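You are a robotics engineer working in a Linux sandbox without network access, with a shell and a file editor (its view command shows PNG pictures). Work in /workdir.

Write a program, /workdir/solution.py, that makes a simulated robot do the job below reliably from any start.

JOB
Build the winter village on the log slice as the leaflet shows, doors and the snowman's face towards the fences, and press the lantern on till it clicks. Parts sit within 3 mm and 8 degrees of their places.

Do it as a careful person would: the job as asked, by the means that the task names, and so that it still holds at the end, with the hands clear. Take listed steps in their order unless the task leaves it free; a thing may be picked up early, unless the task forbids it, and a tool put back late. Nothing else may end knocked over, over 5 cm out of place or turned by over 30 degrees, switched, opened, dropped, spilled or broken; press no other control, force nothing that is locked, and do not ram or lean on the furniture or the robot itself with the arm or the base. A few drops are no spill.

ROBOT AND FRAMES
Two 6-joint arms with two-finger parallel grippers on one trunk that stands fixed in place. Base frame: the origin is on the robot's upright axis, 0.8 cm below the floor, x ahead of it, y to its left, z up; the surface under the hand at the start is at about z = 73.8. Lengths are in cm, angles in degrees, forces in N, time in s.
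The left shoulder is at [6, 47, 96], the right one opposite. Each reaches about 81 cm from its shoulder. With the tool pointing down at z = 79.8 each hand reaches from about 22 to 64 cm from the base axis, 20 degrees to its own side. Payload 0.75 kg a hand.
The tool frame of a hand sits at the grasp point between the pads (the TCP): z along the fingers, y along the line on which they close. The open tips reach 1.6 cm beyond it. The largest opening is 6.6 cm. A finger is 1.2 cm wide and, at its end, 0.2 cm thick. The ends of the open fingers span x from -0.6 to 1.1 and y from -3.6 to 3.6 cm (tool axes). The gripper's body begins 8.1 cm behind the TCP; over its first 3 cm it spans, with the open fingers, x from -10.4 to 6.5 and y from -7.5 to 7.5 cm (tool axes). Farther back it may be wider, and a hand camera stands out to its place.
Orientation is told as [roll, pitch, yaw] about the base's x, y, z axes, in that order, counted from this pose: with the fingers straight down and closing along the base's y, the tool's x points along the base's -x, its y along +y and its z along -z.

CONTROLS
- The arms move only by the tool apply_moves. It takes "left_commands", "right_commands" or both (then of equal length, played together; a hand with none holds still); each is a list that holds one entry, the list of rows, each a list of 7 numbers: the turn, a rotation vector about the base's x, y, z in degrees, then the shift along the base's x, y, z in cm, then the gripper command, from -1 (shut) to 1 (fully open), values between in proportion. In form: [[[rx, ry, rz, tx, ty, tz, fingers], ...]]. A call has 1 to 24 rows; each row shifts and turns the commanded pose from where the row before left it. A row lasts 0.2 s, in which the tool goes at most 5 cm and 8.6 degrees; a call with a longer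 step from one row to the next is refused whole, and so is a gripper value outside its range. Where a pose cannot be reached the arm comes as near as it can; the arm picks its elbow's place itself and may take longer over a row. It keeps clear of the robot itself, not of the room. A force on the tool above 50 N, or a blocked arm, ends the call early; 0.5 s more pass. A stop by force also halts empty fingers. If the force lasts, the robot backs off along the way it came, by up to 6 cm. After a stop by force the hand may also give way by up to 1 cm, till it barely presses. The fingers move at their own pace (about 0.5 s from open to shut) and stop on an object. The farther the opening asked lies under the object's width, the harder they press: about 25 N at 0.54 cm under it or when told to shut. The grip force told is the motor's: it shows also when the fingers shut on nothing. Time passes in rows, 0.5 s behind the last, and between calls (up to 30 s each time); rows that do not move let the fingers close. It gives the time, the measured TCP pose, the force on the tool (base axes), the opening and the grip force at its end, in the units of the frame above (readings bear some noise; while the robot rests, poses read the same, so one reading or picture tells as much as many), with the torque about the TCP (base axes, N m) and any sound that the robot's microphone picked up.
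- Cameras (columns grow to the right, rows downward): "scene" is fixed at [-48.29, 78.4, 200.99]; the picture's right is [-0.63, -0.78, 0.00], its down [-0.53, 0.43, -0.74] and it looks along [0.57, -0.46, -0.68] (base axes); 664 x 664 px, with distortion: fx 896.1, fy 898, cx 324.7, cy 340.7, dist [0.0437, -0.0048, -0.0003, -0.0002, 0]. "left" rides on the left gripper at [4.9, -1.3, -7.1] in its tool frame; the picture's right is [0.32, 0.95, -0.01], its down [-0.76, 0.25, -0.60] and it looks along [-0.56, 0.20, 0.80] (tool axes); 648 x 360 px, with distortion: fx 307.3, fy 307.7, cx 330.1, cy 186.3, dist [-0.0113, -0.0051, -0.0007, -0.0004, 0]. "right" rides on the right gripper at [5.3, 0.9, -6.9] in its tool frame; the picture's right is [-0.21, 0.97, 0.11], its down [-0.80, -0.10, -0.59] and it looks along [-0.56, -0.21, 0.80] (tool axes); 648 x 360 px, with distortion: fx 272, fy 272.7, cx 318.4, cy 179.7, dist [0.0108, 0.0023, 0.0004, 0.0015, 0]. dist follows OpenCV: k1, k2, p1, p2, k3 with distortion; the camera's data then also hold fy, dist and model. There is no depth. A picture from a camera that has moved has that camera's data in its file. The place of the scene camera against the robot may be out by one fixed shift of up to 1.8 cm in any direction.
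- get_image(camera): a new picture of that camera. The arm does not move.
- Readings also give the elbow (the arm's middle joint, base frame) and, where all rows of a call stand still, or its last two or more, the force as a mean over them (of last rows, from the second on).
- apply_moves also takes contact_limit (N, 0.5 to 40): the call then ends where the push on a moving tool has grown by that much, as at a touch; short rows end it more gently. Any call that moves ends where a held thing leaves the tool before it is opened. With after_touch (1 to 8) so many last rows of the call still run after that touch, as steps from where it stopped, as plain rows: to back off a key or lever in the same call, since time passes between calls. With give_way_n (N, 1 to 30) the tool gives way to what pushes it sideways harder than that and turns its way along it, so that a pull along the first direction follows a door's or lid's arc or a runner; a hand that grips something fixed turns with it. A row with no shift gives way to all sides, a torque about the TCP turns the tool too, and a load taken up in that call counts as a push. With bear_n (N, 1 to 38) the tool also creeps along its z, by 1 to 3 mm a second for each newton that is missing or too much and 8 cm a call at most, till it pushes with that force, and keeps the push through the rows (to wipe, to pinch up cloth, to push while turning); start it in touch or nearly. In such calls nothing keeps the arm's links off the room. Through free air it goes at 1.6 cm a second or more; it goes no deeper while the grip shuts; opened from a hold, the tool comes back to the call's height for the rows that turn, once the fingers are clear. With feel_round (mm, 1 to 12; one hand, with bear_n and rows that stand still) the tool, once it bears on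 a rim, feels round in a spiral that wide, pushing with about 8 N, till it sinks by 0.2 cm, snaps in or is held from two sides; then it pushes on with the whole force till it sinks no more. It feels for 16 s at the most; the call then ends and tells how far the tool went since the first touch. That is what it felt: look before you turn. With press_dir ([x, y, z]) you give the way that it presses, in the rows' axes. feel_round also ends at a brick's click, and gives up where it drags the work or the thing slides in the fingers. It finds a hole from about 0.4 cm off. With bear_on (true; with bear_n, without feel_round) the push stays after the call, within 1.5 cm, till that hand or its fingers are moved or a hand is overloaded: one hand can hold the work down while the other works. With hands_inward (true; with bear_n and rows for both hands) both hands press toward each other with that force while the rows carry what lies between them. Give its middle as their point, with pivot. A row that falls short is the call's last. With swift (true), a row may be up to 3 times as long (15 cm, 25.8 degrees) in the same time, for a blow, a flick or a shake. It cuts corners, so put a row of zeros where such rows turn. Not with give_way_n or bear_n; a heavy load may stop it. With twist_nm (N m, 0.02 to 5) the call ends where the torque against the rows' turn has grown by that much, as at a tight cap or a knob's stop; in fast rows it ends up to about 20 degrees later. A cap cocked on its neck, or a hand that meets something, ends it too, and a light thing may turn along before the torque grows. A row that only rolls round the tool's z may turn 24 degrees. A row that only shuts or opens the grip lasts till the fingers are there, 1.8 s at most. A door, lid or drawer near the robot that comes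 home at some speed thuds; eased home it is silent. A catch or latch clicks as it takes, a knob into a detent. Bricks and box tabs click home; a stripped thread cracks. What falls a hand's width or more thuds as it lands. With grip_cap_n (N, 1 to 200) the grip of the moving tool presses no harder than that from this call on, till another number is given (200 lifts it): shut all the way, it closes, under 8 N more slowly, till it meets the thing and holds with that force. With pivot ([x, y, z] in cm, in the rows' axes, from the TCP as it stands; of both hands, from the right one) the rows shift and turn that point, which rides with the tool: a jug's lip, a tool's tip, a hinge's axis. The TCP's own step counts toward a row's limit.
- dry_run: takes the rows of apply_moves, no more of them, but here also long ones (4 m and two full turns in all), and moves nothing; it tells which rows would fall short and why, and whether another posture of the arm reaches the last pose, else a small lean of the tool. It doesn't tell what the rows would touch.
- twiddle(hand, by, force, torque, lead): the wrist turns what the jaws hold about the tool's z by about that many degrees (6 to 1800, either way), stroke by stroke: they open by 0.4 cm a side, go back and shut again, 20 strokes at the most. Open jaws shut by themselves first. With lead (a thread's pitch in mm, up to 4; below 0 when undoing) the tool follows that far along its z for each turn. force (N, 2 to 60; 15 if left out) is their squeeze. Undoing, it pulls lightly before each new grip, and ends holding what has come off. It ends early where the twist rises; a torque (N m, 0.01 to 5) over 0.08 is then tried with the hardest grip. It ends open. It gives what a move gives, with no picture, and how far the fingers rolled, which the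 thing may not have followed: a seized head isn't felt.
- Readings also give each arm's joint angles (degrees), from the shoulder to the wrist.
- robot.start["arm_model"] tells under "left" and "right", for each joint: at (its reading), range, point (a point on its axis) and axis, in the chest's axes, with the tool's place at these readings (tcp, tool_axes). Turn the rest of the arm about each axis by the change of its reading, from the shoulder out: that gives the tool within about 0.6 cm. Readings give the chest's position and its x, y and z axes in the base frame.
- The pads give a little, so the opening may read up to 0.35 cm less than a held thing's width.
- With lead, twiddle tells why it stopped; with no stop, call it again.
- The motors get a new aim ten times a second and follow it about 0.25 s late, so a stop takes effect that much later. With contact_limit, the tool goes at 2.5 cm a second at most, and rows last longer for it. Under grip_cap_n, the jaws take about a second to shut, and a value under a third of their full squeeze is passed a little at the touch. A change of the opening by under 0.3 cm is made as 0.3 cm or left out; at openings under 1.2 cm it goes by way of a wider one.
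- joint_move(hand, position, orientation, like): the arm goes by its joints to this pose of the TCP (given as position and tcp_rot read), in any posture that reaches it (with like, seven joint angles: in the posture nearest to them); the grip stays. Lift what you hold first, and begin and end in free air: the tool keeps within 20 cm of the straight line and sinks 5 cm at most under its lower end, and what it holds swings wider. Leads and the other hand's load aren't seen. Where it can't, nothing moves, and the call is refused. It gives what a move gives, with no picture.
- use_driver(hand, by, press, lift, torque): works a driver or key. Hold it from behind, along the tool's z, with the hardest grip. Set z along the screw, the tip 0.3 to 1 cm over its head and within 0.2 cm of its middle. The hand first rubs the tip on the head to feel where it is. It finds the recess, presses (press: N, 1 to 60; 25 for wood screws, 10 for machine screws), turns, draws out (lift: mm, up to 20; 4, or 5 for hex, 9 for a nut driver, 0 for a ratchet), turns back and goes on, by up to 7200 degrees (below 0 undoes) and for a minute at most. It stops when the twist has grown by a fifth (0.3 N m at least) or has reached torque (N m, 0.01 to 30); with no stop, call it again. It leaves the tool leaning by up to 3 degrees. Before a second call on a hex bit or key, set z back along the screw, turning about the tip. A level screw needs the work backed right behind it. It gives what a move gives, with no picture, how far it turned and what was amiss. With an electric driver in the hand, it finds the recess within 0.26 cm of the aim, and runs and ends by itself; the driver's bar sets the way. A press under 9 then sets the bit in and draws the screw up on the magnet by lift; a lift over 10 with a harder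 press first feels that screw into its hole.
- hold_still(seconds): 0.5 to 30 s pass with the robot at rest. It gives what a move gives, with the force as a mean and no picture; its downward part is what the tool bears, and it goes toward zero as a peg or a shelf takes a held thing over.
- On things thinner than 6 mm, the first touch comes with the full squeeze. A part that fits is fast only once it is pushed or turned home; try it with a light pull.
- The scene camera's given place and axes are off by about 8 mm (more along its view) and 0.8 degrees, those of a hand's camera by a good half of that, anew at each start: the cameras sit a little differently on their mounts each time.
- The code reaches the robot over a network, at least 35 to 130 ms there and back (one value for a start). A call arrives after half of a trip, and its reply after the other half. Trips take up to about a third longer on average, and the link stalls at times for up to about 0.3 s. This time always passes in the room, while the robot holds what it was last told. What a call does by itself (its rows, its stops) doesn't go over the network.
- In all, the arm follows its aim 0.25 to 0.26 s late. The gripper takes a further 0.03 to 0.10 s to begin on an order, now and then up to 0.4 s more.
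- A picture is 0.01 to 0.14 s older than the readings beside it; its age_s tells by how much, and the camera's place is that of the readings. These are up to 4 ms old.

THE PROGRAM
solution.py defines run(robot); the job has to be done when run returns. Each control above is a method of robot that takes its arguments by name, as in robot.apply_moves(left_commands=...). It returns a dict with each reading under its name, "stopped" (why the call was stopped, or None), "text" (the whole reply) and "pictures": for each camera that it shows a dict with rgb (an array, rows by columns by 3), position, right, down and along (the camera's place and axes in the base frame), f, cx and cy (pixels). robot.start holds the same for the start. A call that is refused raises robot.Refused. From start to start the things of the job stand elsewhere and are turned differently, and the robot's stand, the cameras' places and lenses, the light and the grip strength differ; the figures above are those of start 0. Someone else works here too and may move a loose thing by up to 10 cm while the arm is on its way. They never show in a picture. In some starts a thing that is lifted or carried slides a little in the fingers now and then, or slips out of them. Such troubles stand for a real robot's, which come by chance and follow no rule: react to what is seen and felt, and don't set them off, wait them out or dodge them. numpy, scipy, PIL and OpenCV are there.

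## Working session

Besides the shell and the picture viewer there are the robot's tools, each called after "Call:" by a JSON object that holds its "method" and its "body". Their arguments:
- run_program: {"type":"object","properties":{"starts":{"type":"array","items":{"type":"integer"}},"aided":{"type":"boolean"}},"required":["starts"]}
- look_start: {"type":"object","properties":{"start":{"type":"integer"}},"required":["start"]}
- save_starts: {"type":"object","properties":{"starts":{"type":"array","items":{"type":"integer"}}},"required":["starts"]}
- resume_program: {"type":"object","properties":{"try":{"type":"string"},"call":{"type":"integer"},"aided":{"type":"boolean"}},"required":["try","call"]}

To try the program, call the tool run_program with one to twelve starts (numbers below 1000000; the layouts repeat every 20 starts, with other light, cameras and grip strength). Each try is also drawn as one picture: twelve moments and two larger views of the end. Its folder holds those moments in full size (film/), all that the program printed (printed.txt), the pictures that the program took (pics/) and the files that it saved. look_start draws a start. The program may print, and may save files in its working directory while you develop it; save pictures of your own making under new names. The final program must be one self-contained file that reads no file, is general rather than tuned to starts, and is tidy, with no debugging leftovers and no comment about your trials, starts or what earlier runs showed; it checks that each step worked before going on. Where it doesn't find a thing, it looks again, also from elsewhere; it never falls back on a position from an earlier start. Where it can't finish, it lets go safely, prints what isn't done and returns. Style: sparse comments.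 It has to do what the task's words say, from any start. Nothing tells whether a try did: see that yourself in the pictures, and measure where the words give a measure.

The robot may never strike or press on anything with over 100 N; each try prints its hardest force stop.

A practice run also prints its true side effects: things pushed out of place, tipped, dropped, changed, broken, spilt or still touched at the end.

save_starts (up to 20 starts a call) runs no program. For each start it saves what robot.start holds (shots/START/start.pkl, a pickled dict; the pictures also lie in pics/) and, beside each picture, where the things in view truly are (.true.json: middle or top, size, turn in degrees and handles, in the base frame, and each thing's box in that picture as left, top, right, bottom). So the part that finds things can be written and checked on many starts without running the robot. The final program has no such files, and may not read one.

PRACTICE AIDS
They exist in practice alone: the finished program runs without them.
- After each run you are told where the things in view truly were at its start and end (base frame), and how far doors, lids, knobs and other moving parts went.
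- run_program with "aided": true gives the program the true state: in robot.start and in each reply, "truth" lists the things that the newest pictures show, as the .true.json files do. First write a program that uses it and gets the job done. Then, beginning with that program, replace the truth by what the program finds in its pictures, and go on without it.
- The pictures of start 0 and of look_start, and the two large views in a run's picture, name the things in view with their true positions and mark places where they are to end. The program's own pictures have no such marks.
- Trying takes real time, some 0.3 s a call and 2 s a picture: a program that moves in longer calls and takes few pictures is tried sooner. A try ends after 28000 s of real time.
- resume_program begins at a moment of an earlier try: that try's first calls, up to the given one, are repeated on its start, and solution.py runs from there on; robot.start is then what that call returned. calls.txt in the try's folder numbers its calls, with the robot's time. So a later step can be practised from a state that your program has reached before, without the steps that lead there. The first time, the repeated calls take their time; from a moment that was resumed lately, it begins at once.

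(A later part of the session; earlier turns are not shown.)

```bash
cd /workdir && cat dev/src/10_geom.py dev/src/20_shapes.py dev/src/25_parts.py dev/src/30_vision.py
```

```text
"""Builds the winter village on the log slice.

The arms are calibrated against the slice, every part is found by fitting its shape to the hand
cameras' pictures, and each step of the leaflet is checked before the next one begins.
Lengths are in cm and angles in radians; poses are 4 x 4 matrices in the base frame.
"""
import collections
import copy
import functools
import itertools

import cv2
import numpy as np
from scipy.spatial import ConvexHull
from scipy.spatial.transform import Rotation

DEG = np.pi / 180
UP = np.array([0.0, 0.0, 1.0])


class Unfinished(Exception):
    """The job cannot go on."""


# ---------------------------------------------------------------- geometry

def turn(axis, angle):
    angle = np.asarray(angle, float)
    i, j = (axis + 1) % 3, (axis + 2) % 3
    T = np.tile(np.eye(4), angle.shape + (1, 1))
    T[..., i, i] = T[..., j, j] = np.cos(angle)
    T[..., j, i] = np.sin(angle)
    T[..., i, j] = -T[..., j, i]
    return T


def shift(v):
    v = np.asarray(v, float)
    T = np.tile(np.eye(4), v.shape[:-1] + (1, 1))
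    T[..., :3, 3] = v
    return T


def raised(T, height):
    return shift(height * UP) @ T


def motion(v):
    """The pose with rotation vector v[:3] and position v[3:]."""
    v = np.asarray(v, float)
    T = shift(v[..., 3:])
    T[..., :3, :3] = Rotation.from_rotvec(v[..., :3]).as_matrix()
    return T


def inverse(T):
    out = np.zeros_like(T)
    out[..., :3, :3] = np.swapaxes(T[..., :3, :3], -1, -2)
    out[..., :3, 3:] = -out[..., :3, :3] @ T[..., :3, 3:]
    out[..., 3, 3] = 1
    return out


def nudged(T, v):
    """T turned about its own origin by v[:3] and shifted by v[3:], in the outer axes."""
    out = motion(v)
    out[..., :3, :3] = out[..., :3, :3] @ T[..., :3, :3]
    out[..., :3, 3] += T[..., :3, 3]
    return out


def change(A, B):
    """The v for which nudged(A, v) is B."""
    R = B[..., :3, :3] @ np.swapaxes(A[..., :3, :3], -1, -2)
    return np.concatenate([Rotation.from_matrix(R).as_rotvec(), B[..., :3, 3] - A[..., :3, 3]], -1)


def carried(T, points):
    return points @ np.swapaxes(T[..., :3, :3], -1, -2) + T[..., None, :3, 3]


def length(v):
    return np.sqrt(np.sum(np.square(v), -1))


def unit(v):
    return v / (length(v)[..., None] + 1e-12)


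def wrap(angle, period=2 * np.pi):
    return (angle + period / 2) % period - period / 2


def heading(T):
    return np.arctan2(T[..., 1, 0], T[..., 0, 0])


def grid(*axes):
    return np.stack(np.meshgrid(*axes, indexing='ij'), -1).reshape(-1, len(axes)).astype(float)


def firmness(tilt, yaw, across, height):
    """Information matrix of a pose from its spreads in degrees and cm."""
    return np.diag(np.array([tilt * DEG, tilt * DEG, yaw * DEG, across, across, height]) ** -2.0)


# ---------------------------------------------------------------- shapes

class Solid:
    """A convex piece of one colour."""

    def __init__(self, paint, corners):
        corners = np.array(corners, float)
        hull = ConvexHull(corners)
        self.paint, self.corners, self.triangles = paint, corners[hull.vertices], corners[hull.simplices]
        self.normals = hull.equations[:, :3]
        self.planes = np.unique(hull.equations.round(5), axis=0)
        face, slot = np.nonzero(hull.neighbors > np.arange(len(hull.neighbors))[:, None])
        sides = hull.equations[np.c_[face, hull.neighbors[face, slot]]]
        bent = np.sum(sides[:, 0, :3] * sides[:, 1, :3], 1) < 0.9995
        self.sides = sides[bent]
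        self.ends = corners[hull.simplices[face[:, None], (slot[:, None] + [1, 2]) % 3]][bent]


def box(paint, long, wide, low, high, x=0.0, y=0.0):
    return Solid(paint, grid([x - long / 2, x + long / 2], [y - wide / 2, y + wide / 2], [low, high]))


def lathe(paint, *profile, sides=28):
    """A round solid from (diameter, height) pairs."""
    angles = np.arange(sides) * 2 * np.pi / sides
    return Solid(paint, [[.502 * d * np.cos(a), .502 * d * np.sin(a), z] for d, z in profile for a in angles])


def globe(paint, across, middle, low, high, sides=28):
    """A ball, cut off at two heights."""
    angles = np.linspace(*np.arcsin(np.clip(np.subtract([low, high], middle) * 2 / across, -.99, .99)), sides // 3 + 2)
    return lathe(paint, *zip(1.003 * across * np.cos(angles), middle + across / 2 * np.sin(angles)), sides=sides)


class Shape:
    """A union of solids."""

    def __init__(self, *solids):
        self.solids = solids
        self.corners, self.planes, self.sides, self.ends = (
            np.concatenate([getattr(solid, name) for solid in solids]) for name in ('corners', 'planes', 'sides', 'ends'))
        self.firsts = np.cumsum([0] + [len(solid.planes) for solid in solids[:-1]])
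        self.sharp = np.sum(self.sides[:, 0, :3] * self.sides[:, 1, :3], 1) < 0.6
        self.low, self.high = self.corners.min(0), self.corners.max(0)
        self.middle = self.high[2] / 2 * UP
        self.skin, self.normals, self.paints = self.surface(1500)

    def surface(self, count):
        """Points scattered over the surface, with their normals and paints."""
        triangles = np.concatenate([solid.triangles for solid in self.solids])
        normals = np.concatenate([solid.normals for solid in self.solids])
        paints = np.concatenate([[solid.paint] * len(solid.normals) for solid in self.solids])
        areas = length(np.cross(triangles[:, 1] - triangles[:, 0], triangles[:, 2] - triangles[:, 0]))
        random = np.random.default_rng(0)
        index = random.choice(len(areas), count, p=areas / areas.sum())
        points = np.einsum('nk,nkj->nj', random.dirichlet(np.ones(3), count), triangles[index])
        outer = self.distance(points) > -0.002
        return points[outer], normals[index][outer], paints[index][outer]

    def distance(self, points):
        """Roughly how far points lie outside."""
        return np.maximum.reduceat(points @ self.planes[:, :3].T + self.planes[:, 3], self.firsts, -1).min(-1)

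    def hides(self, eye, points, skin=0.015):
        start = self.planes @ np.r_[eye, 1] + skin
        slope = (points - eye) @ self.planes[:, :3].T + 1e-12
        share = -start / slope
        enter = np.maximum.reduceat(np.where(slope < 0, share, 0), self.firsts, 1)
        leave = np.minimum.reduceat(np.where(slope > 0, share, 1), self.firsts, 1)
        return np.any(enter < np.minimum(leave, 1), 1)

    def edges(self, view, T, creases=True):
        """Points spread over the edges in view, with their directions and the outward sides."""
        eye = carried(inverse(T), view.pose[None, :3, 3])[0]
        front = self.sides @ np.r_[eye, 1] > 0
        chosen = (front[:, 0] != front[:, 1]) | (self.sharp & front[:, 0] & creases)
        ends, outward = self.ends[chosen], self.sides[chosen, :, :3].sum(1)
        pixels = np.clip(view.pixels(carried(T, ends)), -200, 900)
        run = np.r_[0, np.cumsum(length(pixels[:, 1] - pixels[:, 0]) + 1e-6)]
        at = np.interp(np.arange(1, run[-1], max(2, run[-1] / 300)), run, np.arange(len(run)))
        index = at.astype(int)
        along = ends[index, 1] - ends[index, 0]
        points = ends[index, 0] + (at - index)[:, None] * along
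        seen = ~self.hides(eye, points) & (carried(T, points)[:, 2] > view.floor)
        return carried(T, points[seen]), unit(along[seen]) @ T[:3, :3].T, outward[index][seen] @ T[:3, :3].T


# ---------------------------------------------------------------- the kit

def house(paint, long, wide, high, tenon, door, windows):
    """Door and windows are (wall, place along it, width, bottom, top); wall 0 faces -y."""
    solids = [box(paint, long, wide, 0, high), tenon]
    for colour, (wall, x, across, low, top) in [('door', door)] + [('window', window) for window in windows]:
        pane = box(colour, across, 0.1, low, top, x, 0.045 - (long if wall % 2 else wide) / 2)
        solids.append(Solid(colour, carried(turn(2, wall * np.pi / 2), pane.corners)))
    return Shape(*solids)


def gable(paint, long, *profile):
    return Solid(paint, [[x * long / 2, y * wide / 2, z] for wide, z in profile for x in (-1, 1) for y in (-1, 1)])


def roof(paint, long, wide):
    return Shape(gable(paint, long, (wide, 0), (wide, .9), (.36 * wide, 2.25)),
                 gable('white', long + .11, (.38 * wide, 2.25), (.02, 3.05)))


def tree(paint, foot, *crown):
    return Shape(lathe('wood', (foot - .16, 0), (foot, .1), (foot, 2.55)), lathe(paint, *crown))


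def picket(x):
    return Solid('white', carried(shift([x, 0, 0]) @ turn(2, np.pi / 2), gable('white', .6, (.84, .9), (.84, 3.8), (0, 4.3)).corners))


def face():
    nose = lathe('carrot', (.44, 1.1), (.08, 2.0), sides=8).corners
    eye = globe('black', .24, 0, -1, 1, sides=8).corners
    return [Solid('carrot', carried(shift(1.45 * UP) @ turn(0, np.pi / 2), nose)),
            Solid('black', eye + [-.42, -1.08, 1.85]), Solid('black', eye + [.42, -1.08, 1.85])]


SHAPES = {
    'fence': Shape(box('white', 5.6, 1.4, 0, 1), box('white', 5.6, .56, 2.7, 3.3), *map(picket, (-2.31, -.77, .77, 2.31))),
    'cottage': house('red', 4.19, 3.19, 3.8, box('wood', 2.18, 1.18, 3.7, 4.5), (0, .82, 1.05, .68, 2.8),
                     [(wall, x, .78, 1.82, 3.08) for wall, x in ((0, -1.23), (1, 0), (2, -1.23), (2, 1.23), (3, 0))]),
    'church': house('white', 4.99, 3.59, 4.4, box('wood', 2.95, 1.57, 4.3, 5.1), (0, 0, 1.1, .65, 2.85),
                    [(wall, x, .95, 2, 3.55) for wall in (0, 2) for x in (-1.47, 1.47)]
                    + [(wall, 0, 1.05, 2.15, 3.65) for wall in (1, 3)]),
    'tower': house('white', 2.8, 2.8, 8.5, lathe('wood', (1, 8.4), (1, 9.08), (.76, 9.2)), (0, 0, 1.1, .62, 2.7),
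                   [(wall, 0, 1.05, 6.25, 7.8) for wall in range(4)]),
    'spire': Shape(lathe('blue', (2.88, 0), (2.88, 1.1), (.28, 4.52)), globe('yellow', .54, 4.7, 4.4, 5, sides=8)),
    'brown roof': roof('brown', 4.8, 4),
    'blue roof': roof('blue', 5.6, 4.4),
    'snowman body': Shape(lathe('white', (2.45, 0), (2.59, .1), (2.59, 1.6)), globe('white', 3.5, 2.37, 1.1, 4),
                          lathe('wood', (.8, 3.9), (.8, 4.58), (.57, 4.7))),
    'snowman head': Shape(lathe('red', (2, 0), (2.18, .1), (2.18, .42), (2, .52)), globe('white', 2.5, 1.4, .4, 2.48),
                          lathe('white', (2, .4), (2, .8)), lathe('wood', (.6, 2.4), (.6, 2.96), (.39, 3.07)), *face()),
    'hat': Shape(lathe('black', (2.3, 0), (2.41, .07), (2.41, .16), (2.3, .22)), lathe('red', (1.63, .1), (1.63, .6)),
                 lathe('black', (1.56, .2), (1.63, 1.78))),
    'lamp post': Shape(lathe('black', (1.96, 0), (2.11, .1), (2.11, 1.2), (1.2, 1.6)), lathe('black', (1.2, 1), (1.2, 5.82)),
                       lathe('black', (.6, 5.7), (.6, 6.5), (.4, 6.6))),
    'lantern': Shape(lathe('black', (1.45, 0), (1.6, .08), (1.6, .2)), lathe('yellow', (1.57, .1), (1.57, 1.73)),
                     lathe('black', (1.82, 1.72), (.2, 2.52))),
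    'spruce': tree('teal', 2.42, (2.25, 2.92), (2.88, 3.14), (.28, 6.85)),
    'fir': tree('fir', 3.02, (3.08, 3.09), (3.95, 3.52), (.42, 8.83)),
}
SHAPES['lamp'] = Shape(*SHAPES['lamp post'].solids[:2],
                       *(Solid(solid.paint, solid.corners + 5.75 * UP) for solid in SHAPES['lantern'].solids))


# ---------------------------------------------------------------- pictures

RECESS, MAT, TABLE = -0.8, -2.4, -3.6  # heights from the slice's face
MAT_HALF = np.array([37.9, 15.9])


def camera_pose(picture):
    T = shift(picture['position'])
    T[:3, :3] = Rotation.from_matrix(np.transpose([picture['right'], picture['down'], picture['along']])).as_matrix()
    return T


def sample(image, pixels, mode=cv2.INTER_LINEAR):
    flat = np.float32(pixels).reshape(-1, 2)
    padded = np.zeros((len(flat) // 512 + 1, 512, 2), np.float32)
    padded.reshape(-1, 2)[:len(flat)] = flat
    values = cv2.remap(image, padded, None, mode).reshape((-1,) + image.shape[2:])
    return values[:len(flat)].reshape(pixels.shape[:-1] + image.shape[2:])


class View:
    """An undistorted picture with its camera's pose. What lies below floor is out of sight."""
    floor = -np.inf

    def __init__(self, picture, pose=None):
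        self.set_lens(np.array([picture['f'], picture.get('fy', picture['f'])]), np.array([picture['cx'], picture['cy']]))
        rgb = np.ascontiguousarray(picture['rgb'], np.uint8)
        maps = cv2.initUndistortRectifyMap(self.K, np.float64(picture.get('dist', np.zeros(5))), None, self.K,
                                           rgb.shape[1::-1], cv2.CV_32FC1)
        self.set_colours(cv2.remap(rgb, *maps, cv2.INTER_CUBIC, borderMode=cv2.BORDER_REPLICATE))
        inside = cv2.remap(np.ones(rgb.shape[:2], np.uint8), *maps, cv2.INTER_NEAREST)
        self.frame = cv2.erode(inside, np.ones((5, 5)), borderValue=0)
        self.clear = self.frame.copy()
        self.pose = camera_pose(picture) if pose is None else pose

    def set_lens(self, focal, middle):
        self.focal, self.middle = focal, middle
        self.K = np.array([[focal[0], 0, middle[0]], [0, focal[1], middle[1]], [0, 0, 1]])

    def set_colours(self, rgb):
        self.rgb, self.smooth = rgb, cv2.GaussianBlur(np.float32(rgb), (0, 0), 0.7)

    def coarsened(self, size):
        """The same view with larger pixels and without fine grain."""
        def shrunk(image, mode=cv2.INTER_NEAREST):
            return cv2.resize(image, None, None, 1 / size, 1 / size, mode)

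        view = copy.copy(self)
        view.set_lens(self.focal / size, (self.middle + 0.5) / size - 0.5)
        view.set_colours(shrunk(cv2.medianBlur(self.rgb, 2 * round(2 * size) + 1), cv2.INTER_AREA))
        view.frame, view.clear, view.codes = map(shrunk, (self.frame, self.clear, self.codes))
        return view

    def pixels(self, points):
        P = (self.K @ inverse(self.pose)[:3]).astype(points.dtype)
        u, v, depth = P[:, :3] @ points.reshape(-1, 3).T + P[:, 3:]
        depth = np.where(depth > 0.05, depth, 1e-3)
        return np.stack([u / depth, v / depth], -1).reshape(points.shape[:-1] + (2,))

    def cover(self, hulls, margin=2):
        """Mask of the pixels that convex sets of points cover."""
        mask = np.zeros_like(self.frame)
        for corners in hulls:
            outline = cv2.convexHull(np.int32(np.rint(np.clip(self.pixels(corners), -9000, 9000))))
            cv2.fillConvexPoly(mask, outline, 1)
        return cv2.dilate(mask, np.ones((2 * margin + 1, 2 * margin + 1)))

    def without(self, hulls):
        """The same view with the pixels of some things left out."""
        view = copy.copy(self)
        ahead = [hull for hull in hulls if np.all((hull - self.pose[:3, 3]) @ self.pose[:3, 2] > 0.3)]
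        view.clear = self.clear & ~self.cover(ahead, 3)
        return view

    def ground_cover(self, points):
        """Like cover, for a dense set of points of which some may be behind the camera."""
        ahead = points[(points - self.pose[:3, 3]) @ self.pose[:3, 2] > 2]
        return self.cover([ahead] if len(ahead) else [], 0)

    def encode(self, S, mat):
        """Gives each pixel a code for its colour and for what lies behind: table, mat or slice."""
        sheet = grid(np.linspace(-1, 1, 20), np.linspace(-1, 1, 10), [0])
        log = carried(S, np.r_[SLICE_POINTS, SLICE_POINTS + MAT * UP] * [1.05, 1.06, 1])
        zone = np.maximum(self.ground_cover(carried(mat, sheet * [*MAT_HALF - 0.8, 1])), 2 * self.ground_cover(log))
        self.codes = (self.rgb >> 3) @ np.int32([1024, 32, 1]) + np.int32(zone) * 32 ** 3
        self.work = self.clear & self.ground_cover(carried(mat, sheet * [*MAT_HALF + 14, 1]))


FINGER_TIP = np.array([[-.07, 0, 1.6], [.92, 0, 1.6], [-.07, .18, 1.6], [.92, .18, 1.6],
                       [-2.04, .54, -4], [2.05, .54, -4], [-2.04, 2.65, -4], [2.05, 2.65, -4]])
FINGER_ROOT = np.array([[x, y, z] for x, z in [(-2.04, -4), (2, -3.75), (2.7, -4.5), (2.9, -5.1), (2.7, -5.7), (1.4, -8.1), (-3.5, -8.1)]
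                        for y in (.155 - .097 * z, 2.7)])


def fingers(width):
    return [(corners + [0, width / 2, 0]) * [1, side, 1] for corners in (FINGER_TIP, FINGER_ROOT) for side in (-1, 1)]


def finger_edges(view, T):
    """The fingers' outline in a view whose pose is in the tool's frame."""
    found = []
    for side in (-1, 1):
        for a, b, shares, outward in ((0, 4, np.linspace(.04, .95, 25), [-1, -1, 0]),
                                      (0, 1, np.linspace(.15, .85, 8), [0, -1, 1]),
                                      (3, 7, np.linspace(.04, .6, 25), [1, 1, 0])):
            if outward[1] > 0 or view.width / 2 - side * view.pose[1, 3] > 0.6:
                along = FINGER_TIP[b] - FINGER_TIP[a]
                found += [np.multiply([FINGER_TIP[a] + share * along + [0, view.width / 2, 0], along, outward], [1, side, 1])
                          for share in shares]
    points, tangents, outward = np.swapaxes(found, 0, 1) @ T[:3, :3].T
    return points + T[:3, 3], tangents, outward


RECESSES = [(-4, 6, 2.85, 2.85), (.4, 6, 5.05, 3.65), (10.5, .5, 4.25, 3.25), (-5, -8.2, 5.65, 1.45), (2.8, -8.2, 5.65, 1.45)]
BORES = [(-10.5, 4, 3.13), (7.8, 7.2, 3.13), (-12.2, -3, 2.53), (10.2, -6.2, 2.53), (-4.5, -1.5, 2.22), (3.5, -1.8, 2.73)]


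def slice_edges():
    """Points on the edges of the slice's pale face, with the directions in which it lies."""
    points, normals = [], []
    for x, y, long, wide in RECESSES:
        for side in (-1, 1):
            for a in np.linspace(-.42, .42, int(3 * long)):
                points.append([x + a * long, y + side * wide / 2, 0])
                normals.append([0, side, 0])
            for a in np.linspace(-.36, .36, int(3 * wide)):
                points.append([x + side * long / 2, y + a * wide, 0])
                normals.append([side, 0, 0])
    for (x, y, across), a in itertools.product(BORES, np.arange(0, 360, 20) * DEG):
        normals.append([np.cos(a), np.sin(a), 0])
        points.append([x, y, 0] + np.multiply(normals[-1], across / 2))
    for a in np.arange(0, 360, 2) * DEG:
        normals.append(-unit(np.array([np.cos(a) / 16.3, np.sin(a) / 11.85, 0])))
        points.append([16.29 * np.cos(a), 11.85 * np.sin(a), 0] - normals[-1] * (.048 * np.sin(5 * a + .15) + .033 * np.sin(11 * a - 1.17)))
    return np.array(points), np.array(normals, float)


SLICE_POINTS, SLICE_NORMALS = slice_edges()
PALENESS = np.float32([0.1, 0.3, 0.6])
SLICE_SEEN = 0.45


def slopes(grey, blur):
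    """Gradient field with the strong edges all equally long."""
    grey = cv2.GaussianBlur(grey, (0, 0), blur)
    field = np.dstack([cv2.Sobel(grey, -1, 1, 0), cv2.Sobel(grey, -1, 0, 1)]) / 8
    return field / (length(field)[..., None] + 9 / blur)


def search_slice(view, height):
    """Rough pose of the slice, wherever it lies in the picture."""
    cell, corner = 0.4, np.array([10.0, -55.0])
    spots = grid(np.arange(275), np.arange(190))[:, ::-1] * cell + corner
    pixels = view.pixels(np.c_[spots, np.full(len(spots), height)]).reshape(275, 190, 2)
    field = slopes(sample(view.smooth, pixels) @ PALENESS, 1) * sample(view.clear, pixels)[..., None]
    best = (-np.inf, None)
    for yaw in np.arange(0, 360, 3) * DEG:
        template = np.zeros((91, 91, 2), np.float32)
        at = np.rint(carried(turn(2, yaw), SLICE_POINTS) / cell).astype(int) + 45
        np.add.at(template, (at[:, 1], at[:, 0]), carried(turn(2, yaw), SLICE_NORMALS)[:, :2])
        _, score, _, place = cv2.minMaxLoc(cv2.matchTemplate(field, template, cv2.TM_CCORR))
        if score > best[0]:
            best = (score, shift([*(corner + np.add(place, 45) * cell), height]) @ turn(2, yaw))
    return best[1]


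def swing_to_slice(view, T, span):
    """The slice's pose T, swung about the camera by up to span degrees to match the picture."""
    field = slopes(view.smooth @ PALENESS, 2.5) * view.clear[..., None]
    points, normals = carried(T, SLICE_POINTS[::2]), SLICE_NORMALS[::2] @ T[:3, :3].T
    across = across_edges(view, points, np.cross(normals, UP), normals)[1]
    steps = np.arange(-span, span + 0.1, 0.8)
    swings = view.pose @ motion(grid(steps, steps, steps[::2], [0], [0], [0]) * DEG) @ inverse(view.pose)
    scores = np.sum(sample(field, view.pixels(carried(swings, points))) * across, (1, 2))
    return swings[np.argmax(scores)] @ T


def across_edges(view, points, tangents, outward):
    """Pixels of edge points and the directions across their edges."""
    pixels = view.pixels(points)
    across = unit((view.pixels(points + 0.01 * tangents) - pixels)[:, ::-1] * [1, -1])
    side = np.sum((view.pixels(points + 0.01 * outward) - pixels) * across, 1)
    return pixels, across * np.where(side < 0, -1, 1)[:, None]


def nearest_edges(view, pixels, across, reach, contrast=None):
    """How far along `across` the picture has an edge, and how strong it is."""
    steps = np.arange(-reach - 1, reach + 1.1, 0.5)
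    line = pixels[:, None] + steps[:, None] * across[:, None]
    colours = sample(view.smooth, line)
    rise = colours[:, 2:] - colours[:, :-2]
    rise = length(rise) / 1.7 if contrast is None else np.maximum(rise @ contrast, 0)
    a, b, c = rise[:, :-2], rise[:, 1:-1], rise[:, 2:]
    peak = b * (b >= a) * (b >= c) * sample(view.clear, line[:, 2:-2], cv2.INTER_NEAREST)
    best = np.arange(len(pixels)), np.argmax(peak * np.exp(-(steps[2:-2] / reach) ** 2), 1)
    finer = 0.25 * (a[best] - c[best]) / np.minimum(a[best] - 2 * b[best] + c[best], -1e-6)
    return steps[2:-2][best[1]] + np.clip(finer, -0.5, 0.5), peak[best]


def fit(views, edges_of, T, prior, reaches, anchor=None, contrast=None):
    """Moves the pose T till its edges lie on those in the views.

    Gives the pose, the information that the views hold on it, and the share of edges met.
    """
    anchor = T if anchor is None else anchor
    for reach in reaches:
        rates, gaps, strengths = [], [], []
        for view in views:
            points, tangents, outward = edges_of(view, T)
            pixels, across = across_edges(view, points, tangents, outward)
            seen = sample(view.clear, pixels, cv2.INTER_NEAREST) > 0
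            points, pixels, across = points[seen], pixels[seen], across[seen]
            gap, strength = nearest_edges(view, pixels, across, reach, contrast)
            depth = (points - view.pose[:3, 3]) @ view.pose[:3, 2]
            pull = np.c_[across * view.focal, -np.sum(across * (pixels - view.middle), 1)]
            pull = pull @ view.pose[:3, :3].T / depth[:, None]
            rates.append(np.c_[np.cross(points - T[:3, 3], pull), pull])
            gaps.append(gap)
            strengths.append(strength)
        rate, gap, strength = map(np.concatenate, (rates, gaps, strengths))
        trust = np.clip((strength - 2) / 8, 0, 1)
        spread, step = max(0.45, reach / 4), np.zeros(6)
        for softness in (3, 1.5, 1, 1):
            weight = trust / (1 + ((gap - rate @ step) / (softness * spread)) ** 2) / (2 * spread) ** 2
            information = rate.T * weight @ rate
            step = np.linalg.solve(information + prior, rate.T * weight @ gap + prior @ change(T, anchor))
        T = nudged(T, step)
    met = (abs(gap - rate @ step) < 1) & (strength > 3)
    return T, information, met.sum() / (len(met) + 10)


def fit_slice(views, T, prior, reaches):
    def edges_of(view, T):
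        normals = SLICE_NORMALS @ T[:3, :3].T
        return carried(T, SLICE_POINTS), np.cross(normals, T[:3, 2]), normals
    return fit(views, edges_of, T, prior, reaches, contrast=PALENESS)


def find_slice(view, T):
    """Fits the slice near T or, failing that, wherever it is in the picture."""
    found = fit_slice([view], swing_to_slice(view, T, 4), firmness(5, 5, 3, 3), [10, 6, 4, 2, 2])
    if found[2] > 0.55:
        return found
    return fit_slice([view], swing_to_slice(view, search_slice(view, T[2, 3]), 2.4), firmness(5, 10, 3, 3), [14, 10, 6, 4, 2, 2])


def least_squares(residuals, x, spread, rounds=4):
    for _ in range(rounds):
        r = residuals(x)
        J = np.stack([(residuals(x + step) - r) * 1e3 for step in np.diag(spread) * 1e-3], 1)
        x = x - spread * np.linalg.solve(J.T @ J, J.T @ r)
    return x
```

```bash
cd /workdir && cat dev/src/40_arm.py dev/src/45_site.py
```

```text
# ---------------------------------------------------------------- arms

UPPER_ARM, FOREARM, HAND = np.array([6.0, 0.0, 30.0]), 30.0, 20.0
JOINT_LOW = np.array([-170, -60, 27, -165, 14, -168]) * DEG
JOINT_HIGH = np.array([170, 68.5, 165, 165, 121, 168]) * DEG
WIDEST = 6.6
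# spreads of: joint offsets, their growth with load, the shoulder's pose, the camera's mount
ERROR_SPREAD = np.r_[np.array([1, 1, 1.5, 3, 3, 3, .01, .5, .5, .3, .3, .01, .15, .15, .01]) * DEG,
                     [.3] * 3, [.15 * DEG] * 3, [.03] * 3]


def joint_loads(q):
    """Gravity's torque on each joint, as a share of its largest."""
    fore = q[..., 1] + q[..., 2]
    s, c = np.sin(fore), np.cos(fore)
    s3, c3, s4, c4 = np.sin(q[..., 3]), np.cos(q[..., 3]), np.sin(q[..., 4]), np.cos(q[..., 4])
    elbow = 0.8 * s + 0.2 * (s * c4 + c * c3 * s4)
    return np.stack([0 * s, 0.57 * np.sin(q[..., 1] + 0.2) + 0.43 * elbow, elbow,
                     -s * s3 * s4, s * c3 * c4 + c * s4, 0 * s], -1)


def forward(q):
    """Tool pose from the shoulder."""
    return (turn(2, q[..., 0]) @ turn(1, q[..., 1]) @ shift(UPPER_ARM) @ turn(1, q[..., 2])
            @ shift(FOREARM * UP) @ turn(2, q[..., 3]) @ turn(1, q[..., 4]) @ turn(2, q[..., 5])
            @ shift(HAND * UP))


def backward(T, straightest=0):
    """Joint angles for a tool pose from the shoulder, or the nearest with the elbow at its straightest."""
    wrist = T[..., :3, 3] - HAND * T[..., :3, 2]
    upper, crook = length(UPPER_ARM), np.arctan2(UPPER_ARM[0], UPPER_ARM[2])
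    bend = np.arccos(np.clip((length(wrist) ** 2 - upper ** 2 - FOREARM ** 2) / (2 * upper * FOREARM), -1, 1))
    bend = np.maximum(bend, straightest - crook)
    lift = (np.arctan2(length(wrist[..., :2]), wrist[..., 2]) - crook
            - np.arctan2(FOREARM * np.sin(bend), upper + FOREARM * np.cos(bend)))
    waist = np.arctan2(wrist[..., 1], wrist[..., 0])
    M = inverse(turn(2, waist) @ turn(1, lift + bend + crook)) @ T
    return np.stack([waist, lift, bend + crook, np.arctan2(M[..., 1, 2], M[..., 0, 2]),
                     np.arccos(np.clip(M[..., 2, 2], -1, 1)), np.arctan2(M[..., 2, 1], -M[..., 2, 0])], -1)


def tool_pose(position, yaw, lean):
    """The tool pointing down, its fingers swung by lean towards the direction yaw."""
    return shift(position) @ turn(2, yaw) @ turn(1, np.pi - lean)


class Arm:
    """One arm: its calibration, and moves that allow for the friction in its joints."""

    def __init__(self, robot, name):
        start = robot.start
        self.robot, self.name = robot, name
        self.shoulder = np.add(start['chest position'], start['arm_model'][name]['point'][1])
        self.errors = np.zeros(len(ERROR_SPREAD))
        self.strain = np.zeros(6)
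        self.load = self.hold = self.first_hold = None
        self.tables, self.clicked = {}, False
        self.read(start)
        self.opening = self.width
        self.given_mount = inverse(shift(self.shoulder) @ forward(self.q)) @ camera_pose(start['pictures'][name])
        self.fitted_mount = self.given_mount

    def read(self, reply):
        T = shift(reply[self.name + '_position'] - self.shoulder)
        T[:3, :3] = Rotation.from_euler('xyz', reply[self.name + '_tcp_rot'], degrees=True).as_matrix()
        self.q = backward(T @ turn(1, np.pi))
        self.width = reply[self.name + '_gripper_width']
        self.force = np.array(reply.get(self.name + '_mean force', reply[self.name + '_wrist_force']))
        self.clicked |= any(sound in str(reply.get('heard')) for sound in ('click', 'snap'))
        self.reply = reply

    def tool_at(self, q, errors=None):
        e = self.errors if errors is None else errors
        return shift(self.shoulder) @ motion(e[12:18]) @ forward(q + e[:6] + e[6:12] * joint_loads(q))

    def mount(self, errors=None):
        return self.fitted_mount @ motion((self.errors if errors is None else errors)[18:])

    @property
    def tool(self):
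        return self.tool_at(self.q)

    def joints_for(self, T):
        e = self.errors
        q = backward(inverse(shift(self.shoulder) @ motion(e[12:18])) @ T, JOINT_LOW[2] - 2 * DEG) - e[:6]
        return q - e[6:12] * joint_loads(q)

    def reaches(self, T):
        q = self.joints_for(T)
        return np.all((q > JOINT_LOW) & (q < JOINT_HIGH), -1)

    def tightness(self, T):
        """Cost of joints near their limits."""
        q = self.joints_for(T)
        return 2 * np.sum(np.maximum(1 - np.minimum(q - JOINT_LOW, JOINT_HIGH - q) / (20 * DEG), 0) ** 2, -1)

    def bearing(self, point):
        return np.arctan2(point[1] - self.shoulder[1], point[0] - self.shoulder[0])

    @staticmethod
    def play(q):
        """How far each joint's command must lead before the joint moves."""
        return (np.array([.14, .55, .2, .1, .12, .1]) + [0, .82, .2, 0, 0, 0] * abs(joint_loads(q))) * DEG

    @staticmethod
    def sag(q):
        return np.array([0, 2, .45, .35, .3, 0]) * joint_loads(q) * DEG

    def send(self, steps):
        fingers = float(np.clip(2 * self.opening / WIDEST - 1, -1, 1))
        rows = [[*map(float, step[:3] / DEG), *map(float, step[3:]), fingers] for step in steps]
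        self.read(self.robot.apply_moves(**{self.name + '_commands': [rows]}))
        return self.reply

    def follow(self, path, trust=1.0):
        """Goes through the joint angles of path. False if the arm was stopped.

        trust is the share of the miss at the end that the next move makes up for: none in contact.
        """
        before = reached = self.q
        strain = self.strain
        aims = [before + strain - self.sag(before)]
        for q in path:
            moving = abs(q - reached) > 0.02 * DEG + 0.1 * self.play(q) * ((q - reached) * strain < 0)
            strain = np.where(moving, np.sign(q - reached) * self.play(q), strain)
            reached = np.where(moving, q, reached)
            aims.append(reached + strain - self.sag(reached))
        poses, steps = forward(np.array(aims)), []
        for step in change(poses[:-1], poses[1:]):
            count = int(max(length(step[3:]) / 4.9, length(step[:3]) / (8.4 * DEG))) + 1
            steps += [step / count] * count
        steps.append(np.zeros(6))
        for begin in range(0, len(steps), 24):
            if self.send(steps[begin:begin + 24])['stopped']:
                break
        self.strain = strain + reached - self.q
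        if self.reply['stopped']:
            self.strain = self.sag(self.q)
        else:
            play = self.play(self.q)
            pulled = (self.q - before) * np.sign(strain) > 0.12 * DEG
            self.strain += trust * (np.where(pulled, np.sign(strain) * play, np.clip(self.strain, -play, play)) - self.strain)
        return not self.reply['stopped']

    def go(self, *goals, pace=1.2, trust=0.5):
        """Goes straight through nearby poses."""
        legs = [self.line(a, b, pace) for a, b in zip((self.tool, *goals), goals)]
        return self.follow(np.concatenate(legs), trust=trust)

    def lean_on(self, more):
        """Winds the joints' commands further against what the hand bears on."""
        before = self.q
        aim = before + self.strain - self.sag(before)
        self.send([change(forward(aim), forward(aim + more)) / 2] * 2 + [np.zeros(6)] * 2)
        self.strain = self.sag(self.q) if self.reply['stopped'] else self.strain + more + before - self.q

    def unlock(self):
        """Bends the elbow again if it has snapped through straight."""
        angles = np.array(self.reply[self.name + '_joint angles'])
        if angles[3] < 14:
            position = self.reply[self.name + '_position'] + 4 * UP - 5 * turn(2, self.q[0])[:3, 0]
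            self.read(self.robot.joint_move(hand=self.name, position=position.tolist(), orientation=self.reply[self.name + '_tcp_rot'],
                                            like=(angles + [0, -25, 0, 45, 0, -20, 0]).tolist()))
            self.strain = np.zeros(6)

    def line(self, start, goal, pace=3.0):
        """Joint angles along the straight way between two poses."""
        whole = change(start, goal)
        count = int(max(length(whole[3:]) / pace, length(whole[:3]) / (1.6 * pace * DEG))) + 1
        return self.joints_for(nudged(start, np.arange(1, count + 1)[:, None] / count * whole))

    def sweep(self, start, goal):
        """Joint angles along a way on which the joints turn evenly and the height changes evenly."""
        a, b = self.joints_for(start), self.joints_for(goal)
        share = np.linspace(0, 1, 301)
        path = a + share[:, None] * (b - a)
        poses = self.tool_at(path)
        poses[:, 2, 3] = np.maximum(poses[:, 2, 3], start[2, 3] + share * (goal[2, 3] - start[2, 3]))
        path = self.joints_for(poses)
        steps = change(poses[:-1], poses[1:])
        rows = np.r_[0, np.cumsum(np.maximum(length(steps[:, 3:]) / 4, length(steps[:, :3]) / (7.5 * DEG)))]
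        marks = np.linspace(min(0.3, rows[-1]), rows[-1], int(rows[-1]) + 2)
        return np.stack([np.interp(marks, rows, joint) for joint in path.T], 1)

    def still_holds(self):
        if self.reply['stopped']:
            self.set_fingers(0)
        self.load.pose = self.tool @ self.hold
        return self.width > 0.2

    def set_fingers(self, opening, rows=3):
        self.opening = min(opening, WIDEST)
        self.send(np.zeros((rows, 6)))

    def look(self):
        picture = self.robot.get_image(camera=self.name)['pictures'][self.name]
        self.q = backward(shift(-self.shoulder) @ camera_pose(picture) @ inverse(self.given_mount))
        view = View(picture, self.tool @ self.mount())
        view.q, view.width, view.tool, view.arm = self.q, self.width, self.tool, self
        view.clear[view.cover([carried(self.tool, corners) for corners in fingers(self.width)]) > 0] = 0
        return view


# ---------------------------------------------------------------- the work place

def hand_points(width):
    """Points on the underside of a hand, in the tool's frame."""
    shares = np.r_[0, .07, .15, .25:1.01:.125][:, None, None]
    tip = (FINGER_TIP[:4] + shares * (FINGER_TIP[4:] - FINGER_TIP[:4])).reshape(-1, 2, 3)
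    finger = np.concatenate([*tip, tip.mean(1), FINGER_ROOT]) + [0, width / 2, 0]
    return np.concatenate([finger, finger * [1, -1, 1],
                           grid(np.linspace(-3.3, 3.5, 4), np.linspace(-7.8, 7.8, 9), [-7.7]),
                           grid([-3.3, 3.5], np.linspace(-7.8, 7.8, 9), [-12.5]),
                           grid([3.5, 6.8], [-2.7, -.9, .9, 2.7], [-5.3, -8.5]),
                           grid(np.linspace(-12.8, -5, 5), [-2.8, -.9, .9, 2.8], [-9.5]),
                           grid([-12.8], [-2.8, 0, 2.8], [-13, -17]),
                           grid([-4, 4], [-3.3, 0, 3.3], [-15, -18, -21, -24])])


class Relief:
    """A map of the heights of things, each given by its corners."""
    CELL, CORNER = 0.2, np.array([0, -80])

    def __init__(self, hulls):
        heights = np.zeros((800, 500), np.float32)
        for corners in sorted(hulls, key=lambda corners: corners[:, 2].max()):
            outline = cv2.convexHull(np.int32(np.rint((corners[:, :2] - self.CORNER) / self.CELL)))
            cv2.fillConvexPoly(heights, outline, float(corners[:, 2].max()))
        self.maps = {0: heights}

    def height(self, points, margin=0):
        """The greatest height within margin of each point."""
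        cells = round(margin / self.CELL)
        if cells not in self.maps:
            self.maps[cells] = cv2.dilate(self.maps[0], cv2.getStructuringElement(cv2.MORPH_ELLIPSE, (2 * cells + 1,) * 2))
        return sample(self.maps[cells], (points[..., :2] - self.CORNER) / self.CELL, cv2.INTER_NEAREST)

    def gap(self, points, margin):
        return np.min(points[..., 2] - self.height(points, margin), -1)


ROUND = 24
LEANS = np.arange(-175, 181, 5) * DEG
TIP = np.array([0.43, 0, 1.6])


def grip(height, width, yaw=0, bite=0.0, span=0.0, cost=0.0):
    """A hold at a height on a part's axis; the fingertips reach bite beyond it and must clear span."""
    grasps = tool_pose(height * UP, yaw * DEG, LEANS) @ shift(bite * UP - TIP)
    return grasps, width, max(span, width), cost


class Kind:
    """How a sort of part is recognised, held and joined.

    turns: how often its outline repeats round its axis; joint: size and depth of what fits together;
    mark: two points on the door or nose, the distance to its surroundings, the colours that set it off.
    """

    def __init__(self, turns, joint, *grips, mark=None, sure=0.24):
        self.turns = turn(2, np.arange(turns) * 2 * np.pi / turns)
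        self.round = turns == ROUND
        self.joint, self.depth, self.mark, self.sure = np.array(joint[:2]), joint[2], mark, sure
        grasps, self.widths, self.spans, self.costs = map(np.array, zip(*grips))
        self.grasps = self.turns[:, None, None] @ grasps


def door(x, y):
    return [x, y, .9], [x, y, 1.7], .85, [-1, 0, 0]


NOSE = [0, -1.35, 1.45], [0, -1.7, 1.45], .55, [1, 0, -1]
KINDS = {
    'cottage': Kind(2, (4.2, 3.2, .8), grip(2.3, 3.2), grip(2.3, 4.2, 90, cost=.3), grip(3, 3.2, cost=1.5), grip(3, 4.2, 90, cost=2),
                    mark=door(.82, -1.62)),
    'blue roof': Kind(2, (3, 1.6, .7), grip(.55, 4.4, bite=.15), grip(.9, 5.6, 90)),
    'brown roof': Kind(2, (2.2, 1.2, .7), grip(.55, 4, bite=.15, cost=1.5), grip(.9, 4.8, 90)),
    'spire': Kind(ROUND, (1, 1, .7), grip(.65, 2.9, bite=.2)),
    'tower': Kind(4, (2.8, 2.8, .8), grip(4, 2.8), grip(6.3, 2.8, cost=1), mark=door(0, -1.42)),
    'church': Kind(2, (5, 3.6, .8), grip(2.5, 3.6), grip(2.5, 5, 90, cost=.5), grip(3.5, 3.6, cost=1.5), grip(3.5, 5, 90, cost=2),
                   mark=door(0, -1.82)),
    'snowman body': Kind(ROUND, (2.6, 2.6, .8), grip(2.37, 3.4, bite=.7)),
    'snowman head': Kind(ROUND, (.8, .8, .7), grip(1.4, 2.4, bite=.6), mark=NOSE),
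    'fence': Kind(2, (5.6, 1.4, .8), grip(3, .6, bite=.6, span=1.4), grip(3, 5.6, 90, bite=.3, cost=2)),
    'spruce': Kind(ROUND, (2.4, 2.4, .8), grip(3, 2.6, bite=1.2, span=3.1), grip(1.6, 2.4, span=3.1, cost=4), sure=.14),
    'fir': Kind(ROUND, (3, 3, .8), grip(3.2, 3.55, bite=1, span=4), grip(5.1, 2.75, span=3, cost=4), sure=.14),
    'lamp post': Kind(ROUND, (2.1, 2.1, .8), grip(2.6, 1.2, span=1.6), grip(4, 1.2, span=1.6, cost=1), sure=.17),
    'lantern': Kind(ROUND, (.6, .6, .78), grip(.85, 1.6, bite=.25, span=1.9)),
    'hat': Kind(ROUND, (.6, .6, .59), grip(1.05, 1.6, bite=.25, span=1.8)),
}
KINDS['lamp'] = KINDS['lamp post']


class Part:
    def __init__(self, name, pose):
        self.name, self.pose = name, pose

    @property
    def shape(self):
        return SHAPES[self.name]

    @property
    def kind(self):
        return KINDS[self.name]

    @property
    def middle(self):
        return carried(self.pose, self.shape.middle[None])[0]

    @property
    def top(self):
        return carried(self.pose, self.shape.corners)[:, 2].max()

    def hulls(self):
        return [carried(self.pose, solid.corners) for solid in self.shape.solids]

    def tiers(self):
        """The part as a stack of slabs, each as wide as all above it."""
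        points = carried(self.pose, np.r_[self.shape.corners, self.shape.skin])
        levels = np.linspace(points[:, 2].min(), self.top, 9)
        return [np.minimum(points[points[:, 2] >= low], [np.inf, np.inf, high]) for low, high in zip(levels, levels[1:])]

    def overlaps(self, other):
        points = carried(inverse(other.pose) @ self.pose, self.shape.skin[:200])
        return np.mean(other.shape.distance(points) < 0.15) > 0.4


class Place:
    """Where a part belongs: on the slice or on the part in another place.

    side is the way along the slice's x on which a neighbour stands close.
    """

    def __init__(self, name, offset, base=None, side=0):
        self.name, self.offset, self.base, self.side, self.part = name, shift(offset), base, side, None

    def pose(self, S):
        return (self.base.pose(S) if self.base else S) @ self.offset

    def seat(self, S):
        """Like pose, but right over the part below as it stands."""
        T = self.pose(S)
        if self.base:
            T[:2, 3] = (self.base.part.pose @ self.offset)[:2, 3]
        return T


def leaflet():
    """The places in the leaflet's order."""
    tower, church, cottage, *fences = ([x, y, RECESS] for x, y, _, _ in RECESSES)
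    *trees, post, body = ([x, y, RECESS] for x, y, _ in BORES)
    cottage, church, tower = Place('cottage', cottage), Place('church', church, side=-1), Place('tower', tower, side=1)
    body, post = Place('snowman body', body), Place('lamp post', post)
    head = Place('snowman head', 4 * UP, body)
    return [*(Place('fence', spot) for spot in fences), cottage, church, tower,
            Place('brown roof', 3.8 * UP, cottage), Place('blue roof', 4.4 * UP, church, side=-1), Place('spire', 8.5 * UP, tower),
            body, head, Place('hat', 2.48 * UP, head), post, Place('lantern', 5.82 * UP, post),
            *(Place(name, spot) for name, spot in zip(['fir', 'fir', 'spruce', 'spruce'], trees))]


class Site:
    """The arms and what is known of the things on the table."""

    def __init__(self, robot):
        self.robot = robot
        self.arms = [Arm(robot, name) for name in ('left', 'right')]
        self.places, self.parts, self.busy = leaflet(), [], None
        self.home = self.post_hole = None
        scene = View(robot.start['pictures']['scene'])
        S = fit_slice([scene], search_slice(scene, 76.8), firmness(1, 10, 3, .5), [5, 3, 2, 2])[0]
        self.slice = shift(S[:3, 3]) @ turn(2, heading(S))
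        self.mat = find_mat([scene], self.slice)

    @property
    def clicked(self):
        return any(arm.clicked for arm in self.arms)

    def ground(self):
        long, wide = MAT_HALF
        return [grid([0, 100], [-80, 80], [self.slice[2, 3] + TABLE]),
                carried(self.mat, grid([-long, long], [-wide, wide], [0])),
                carried(self.slice, SLICE_POINTS * [1.045, 1.055, 1])]

    def relief(self, *without):
        """All that a hand must stay clear of; the leaflet rises behind the mat."""
        long, wide = MAT_HALF
        hulls = self.ground() + [grid([0, 18], [-80, 80], [87])]
        hulls += [carried(self.mat, grid([-80, 80], [wide + behind, 90], [1.7 * behind - 2])) for behind in range(2, 18)]
        if len(self.parts) < len(self.places):
            hulls.append(carried(self.mat, grid([-long - 6, long + 6], [-wide - 6, wide], [9.5])))
        return Relief(hulls + [tier for part in self.parts if part not in without for tier in part.tiers()])

    def focused(self, views, part):
        """The views without the things that stand before a part, and without what is under ground.

        Bristles have an outline only in a coarse picture, so each view of a tree is split in two.
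        """
        floor, found = Relief(self.ground()).height(part.middle[None])[0] - 0.15, []
        for view in views:
            eye = view.pose[:3, 3]
            view = view.without([hull for other in self.parts if other is not part for hull in other.hulls()
                                 if length(hull.mean(0) - eye) < length(part.middle - eye)])
            view.floor = floor
            if part.name in ('fir', 'spruce'):
                found.append(view.coarsened(np.clip(0.11 * view.focal[0] / length(part.middle - eye), 1, 6)))
                view = view.without([carried(part.pose, part.shape.solids[1].corners * [1.1, 1.1, 1])])
            found.append(view)
        return found

    def loose(self):
        return [part for part in self.parts if all(part is not place.part for place in self.places)]

    def bears(self, part):
        """Whether a part is over the slice."""
        return length(carried(inverse(self.slice), part.middle[None])[0, :2] / [16.5, 12]) < 1

    def move_slice(self, S):
        for part in self.parts:
            if self.bears(part) and all(part is not arm.load for arm in self.arms):
                part.pose = S @ inverse(self.slice) @ part.pose
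        self.slice = S

    def track_slice(self, views):
        """Follows small shifts of the slice. Gives the share of its edges that are met."""
        if not views:
            return 0
        views = [view.without([hull for part in self.parts for hull in part.hulls()]) for view in views]
        level = shift([*self.slice[:2, 3], self.mat[2, 3] - MAT]) @ turn(2, heading(self.slice))
        S, _, met = max((fit_slice(views, level, firmness(.1, 1, .2, .06), reaches)
                         for reaches in ([4, 3, 2, 2], [12, 8, 5, 3, 2, 2])), key=lambda found: found[2])
        note('   slice %.2f' % met, change(self.slice, S) / ([DEG] * 3 + [.1] * 3))
        if met >= SLICE_SEEN:
            self.move_slice(S)
        return met

    def travel(self, arm, goal):
        """Goes up, across and down to goal. The other arm makes way first."""
        if self.busy not in (None, arm):
            self.park(self.busy)
        self.busy = arm
        relief, points = self.relief(arm.load), hand_points(max(arm.width, arm.opening))
        if arm.load:
            points = np.r_[points, carried(arm.hold, arm.load.shape.skin[:150])]
        for _ in range(3):
            arm.unlock()
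            start = arm.tool
            for level in min(start[2, 3], goal[2, 3]) + np.arange(0, 30):
                a, b = (raised(T, max(level - T[2, 3], 0)) for T in (start, goal))
                across = arm.sweep(a, b)
                if relief.gap(carried(arm.tool_at(across), points), 2.4).min() > 1.5:
                    break
            if arm.follow(np.r_[arm.line(start, a), across, arm.line(b, goal)]) or arm.load and not arm.still_holds():
                return
            arm.go(raised(arm.tool, 4))
        raise Unfinished(f'the {arm.name} arm is held up')

    def park(self, arm):
        self.travel(arm, tool_pose(arm.shoulder + [24, 3 * np.sign(arm.shoulder[1]), 8], 0, 0))
        self.busy = None

    def viewpoint(self, arm, target, distance, yaw, lean):
        """The free pose nearest to the wish from which the camera has target beside the fingers."""
        wish = [distance, arm.bearing(target) + yaw * DEG * np.sign(arm.shoulder[1]), lean * DEG]
        options = wish + grid(np.arange(-4, 17, 2), np.arange(-60, 61, 15) * DEG, np.arange(-30, 46, 5) * DEG)
        poses = tool_pose(np.zeros(3), options[:, 1], options[:, 2])
        ahead = carried(arm.mount(), options[:, :1] * unit(np.array([0, -0.3, 1])))
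        poses[:, :3, 3] = target - carried(poses, ahead[:, None])[:, 0]
        poses = poses[np.argsort(length((options - wish) / [4, 25 * DEG, 10 * DEG]) + arm.tightness(poses))]
        poses = poses[arm.reaches(poses) & (poses[:, 0, 3] > 21)]
        poses = poses[self.relief().gap(carried(poses, hand_points(WIDEST)), 2.4) > 2]
        return poses[0] if len(poses) else None

    def look_at(self, arm, target, *wish):
        pose = self.viewpoint(arm, target, *wish)
        if pose is None:
            return None
        arm.opening = WIDEST
        self.travel(arm, pose)
        return arm.look()


# ---------------------------------------------------------------- calibration

def fit_mount(arm):
    """Finds where the camera sits on the hand from how it sees the fingers."""
    views = []
    for opening in (4, WIDEST):
        arm.set_fingers(opening)
        view = arm.look()
        view.pose, view.clear = arm.given_mount, view.frame
        views.append(view)
    fits = [fit(views, finger_edges, shift(-ahead * arm.given_mount[:3, 2]), firmness(1, 1, .8, .8),
                [30, 20, 10, 6, 4, 2, 2], np.eye(4), PALENESS) for ahead in (-1, 0, 1, 1.8)]
    arm.fitted_mount = inverse(max(fits, key=lambda found: found[2])[0]) @ arm.given_mount


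def solve_errors(site, sights):
    """The arms' errors and the slice's pose that agree best with all sightings of the slice."""
    spread = np.r_[ERROR_SPREAD, ERROR_SPREAD, 1e-4, 1e-4, .1, 3, 3, 3]

    def residuals(x):
        out = [x / spread]
        for arm, errors in zip(site.arms, x[:-6].reshape(2, -1)):
            if sights[arm]:
                q, seen, weight = map(np.array, zip(*sights[arm]))
                miss = change(nudged(site.slice, x[-6:]), arm.tool_at(q, errors) @ arm.mount(errors) @ seen)
                out.append((weight @ miss[..., None]).ravel())
        return np.concatenate(out)

    x = least_squares(residuals, np.r_[site.arms[0].errors, site.arms[1].errors, np.zeros(6)], spread, 3)
    site.arms[0].errors, site.arms[1].errors = x[:-6].reshape(2, -1)
    S = nudged(site.slice, x[-6:] * [0, 0, 1, 1, 1, 1])
    site.slice, site.mat = S, S @ inverse(site.slice) @ site.mat


def calibrate(site):
    wishes = [(30, 0, 0), (28, 45, -10), (24, 100, 0), (26, 140, -10), (24, 40, 30),
              (24, 0, 35), (24, -45, 20), (26, -100, -5), (22, -20, -15)]
    sights = {arm: [] for arm in site.arms}
    site.park(site.arms[1])
    for arm in site.arms:
        site.travel(arm, site.viewpoint(arm, site.slice[:3, 3], *wishes[0]))
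        fit_mount(arm)
        for wish in wishes:
            view = site.look_at(arm, site.slice[:3, 3], *wish)
            if view is None:
                continue
            S, information, met = find_slice(view, site.slice)
            if met > 0.55:
                weight = np.linalg.inv(np.linalg.inv(information) + np.linalg.inv(firmness(.08, .08, .04, .04)))
                sights[arm].append((view.q, inverse(view.pose) @ S, np.linalg.cholesky(weight).T))
                solve_errors(site, sights)
        note(arm.name, len(sights[arm]), arm.errors[:6] / DEG, site.slice[:3, 3], heading(site.slice) / DEG)
        if len(sights[arm]) < 4:
            raise Unfinished('the log slice was not seen well enough')
```

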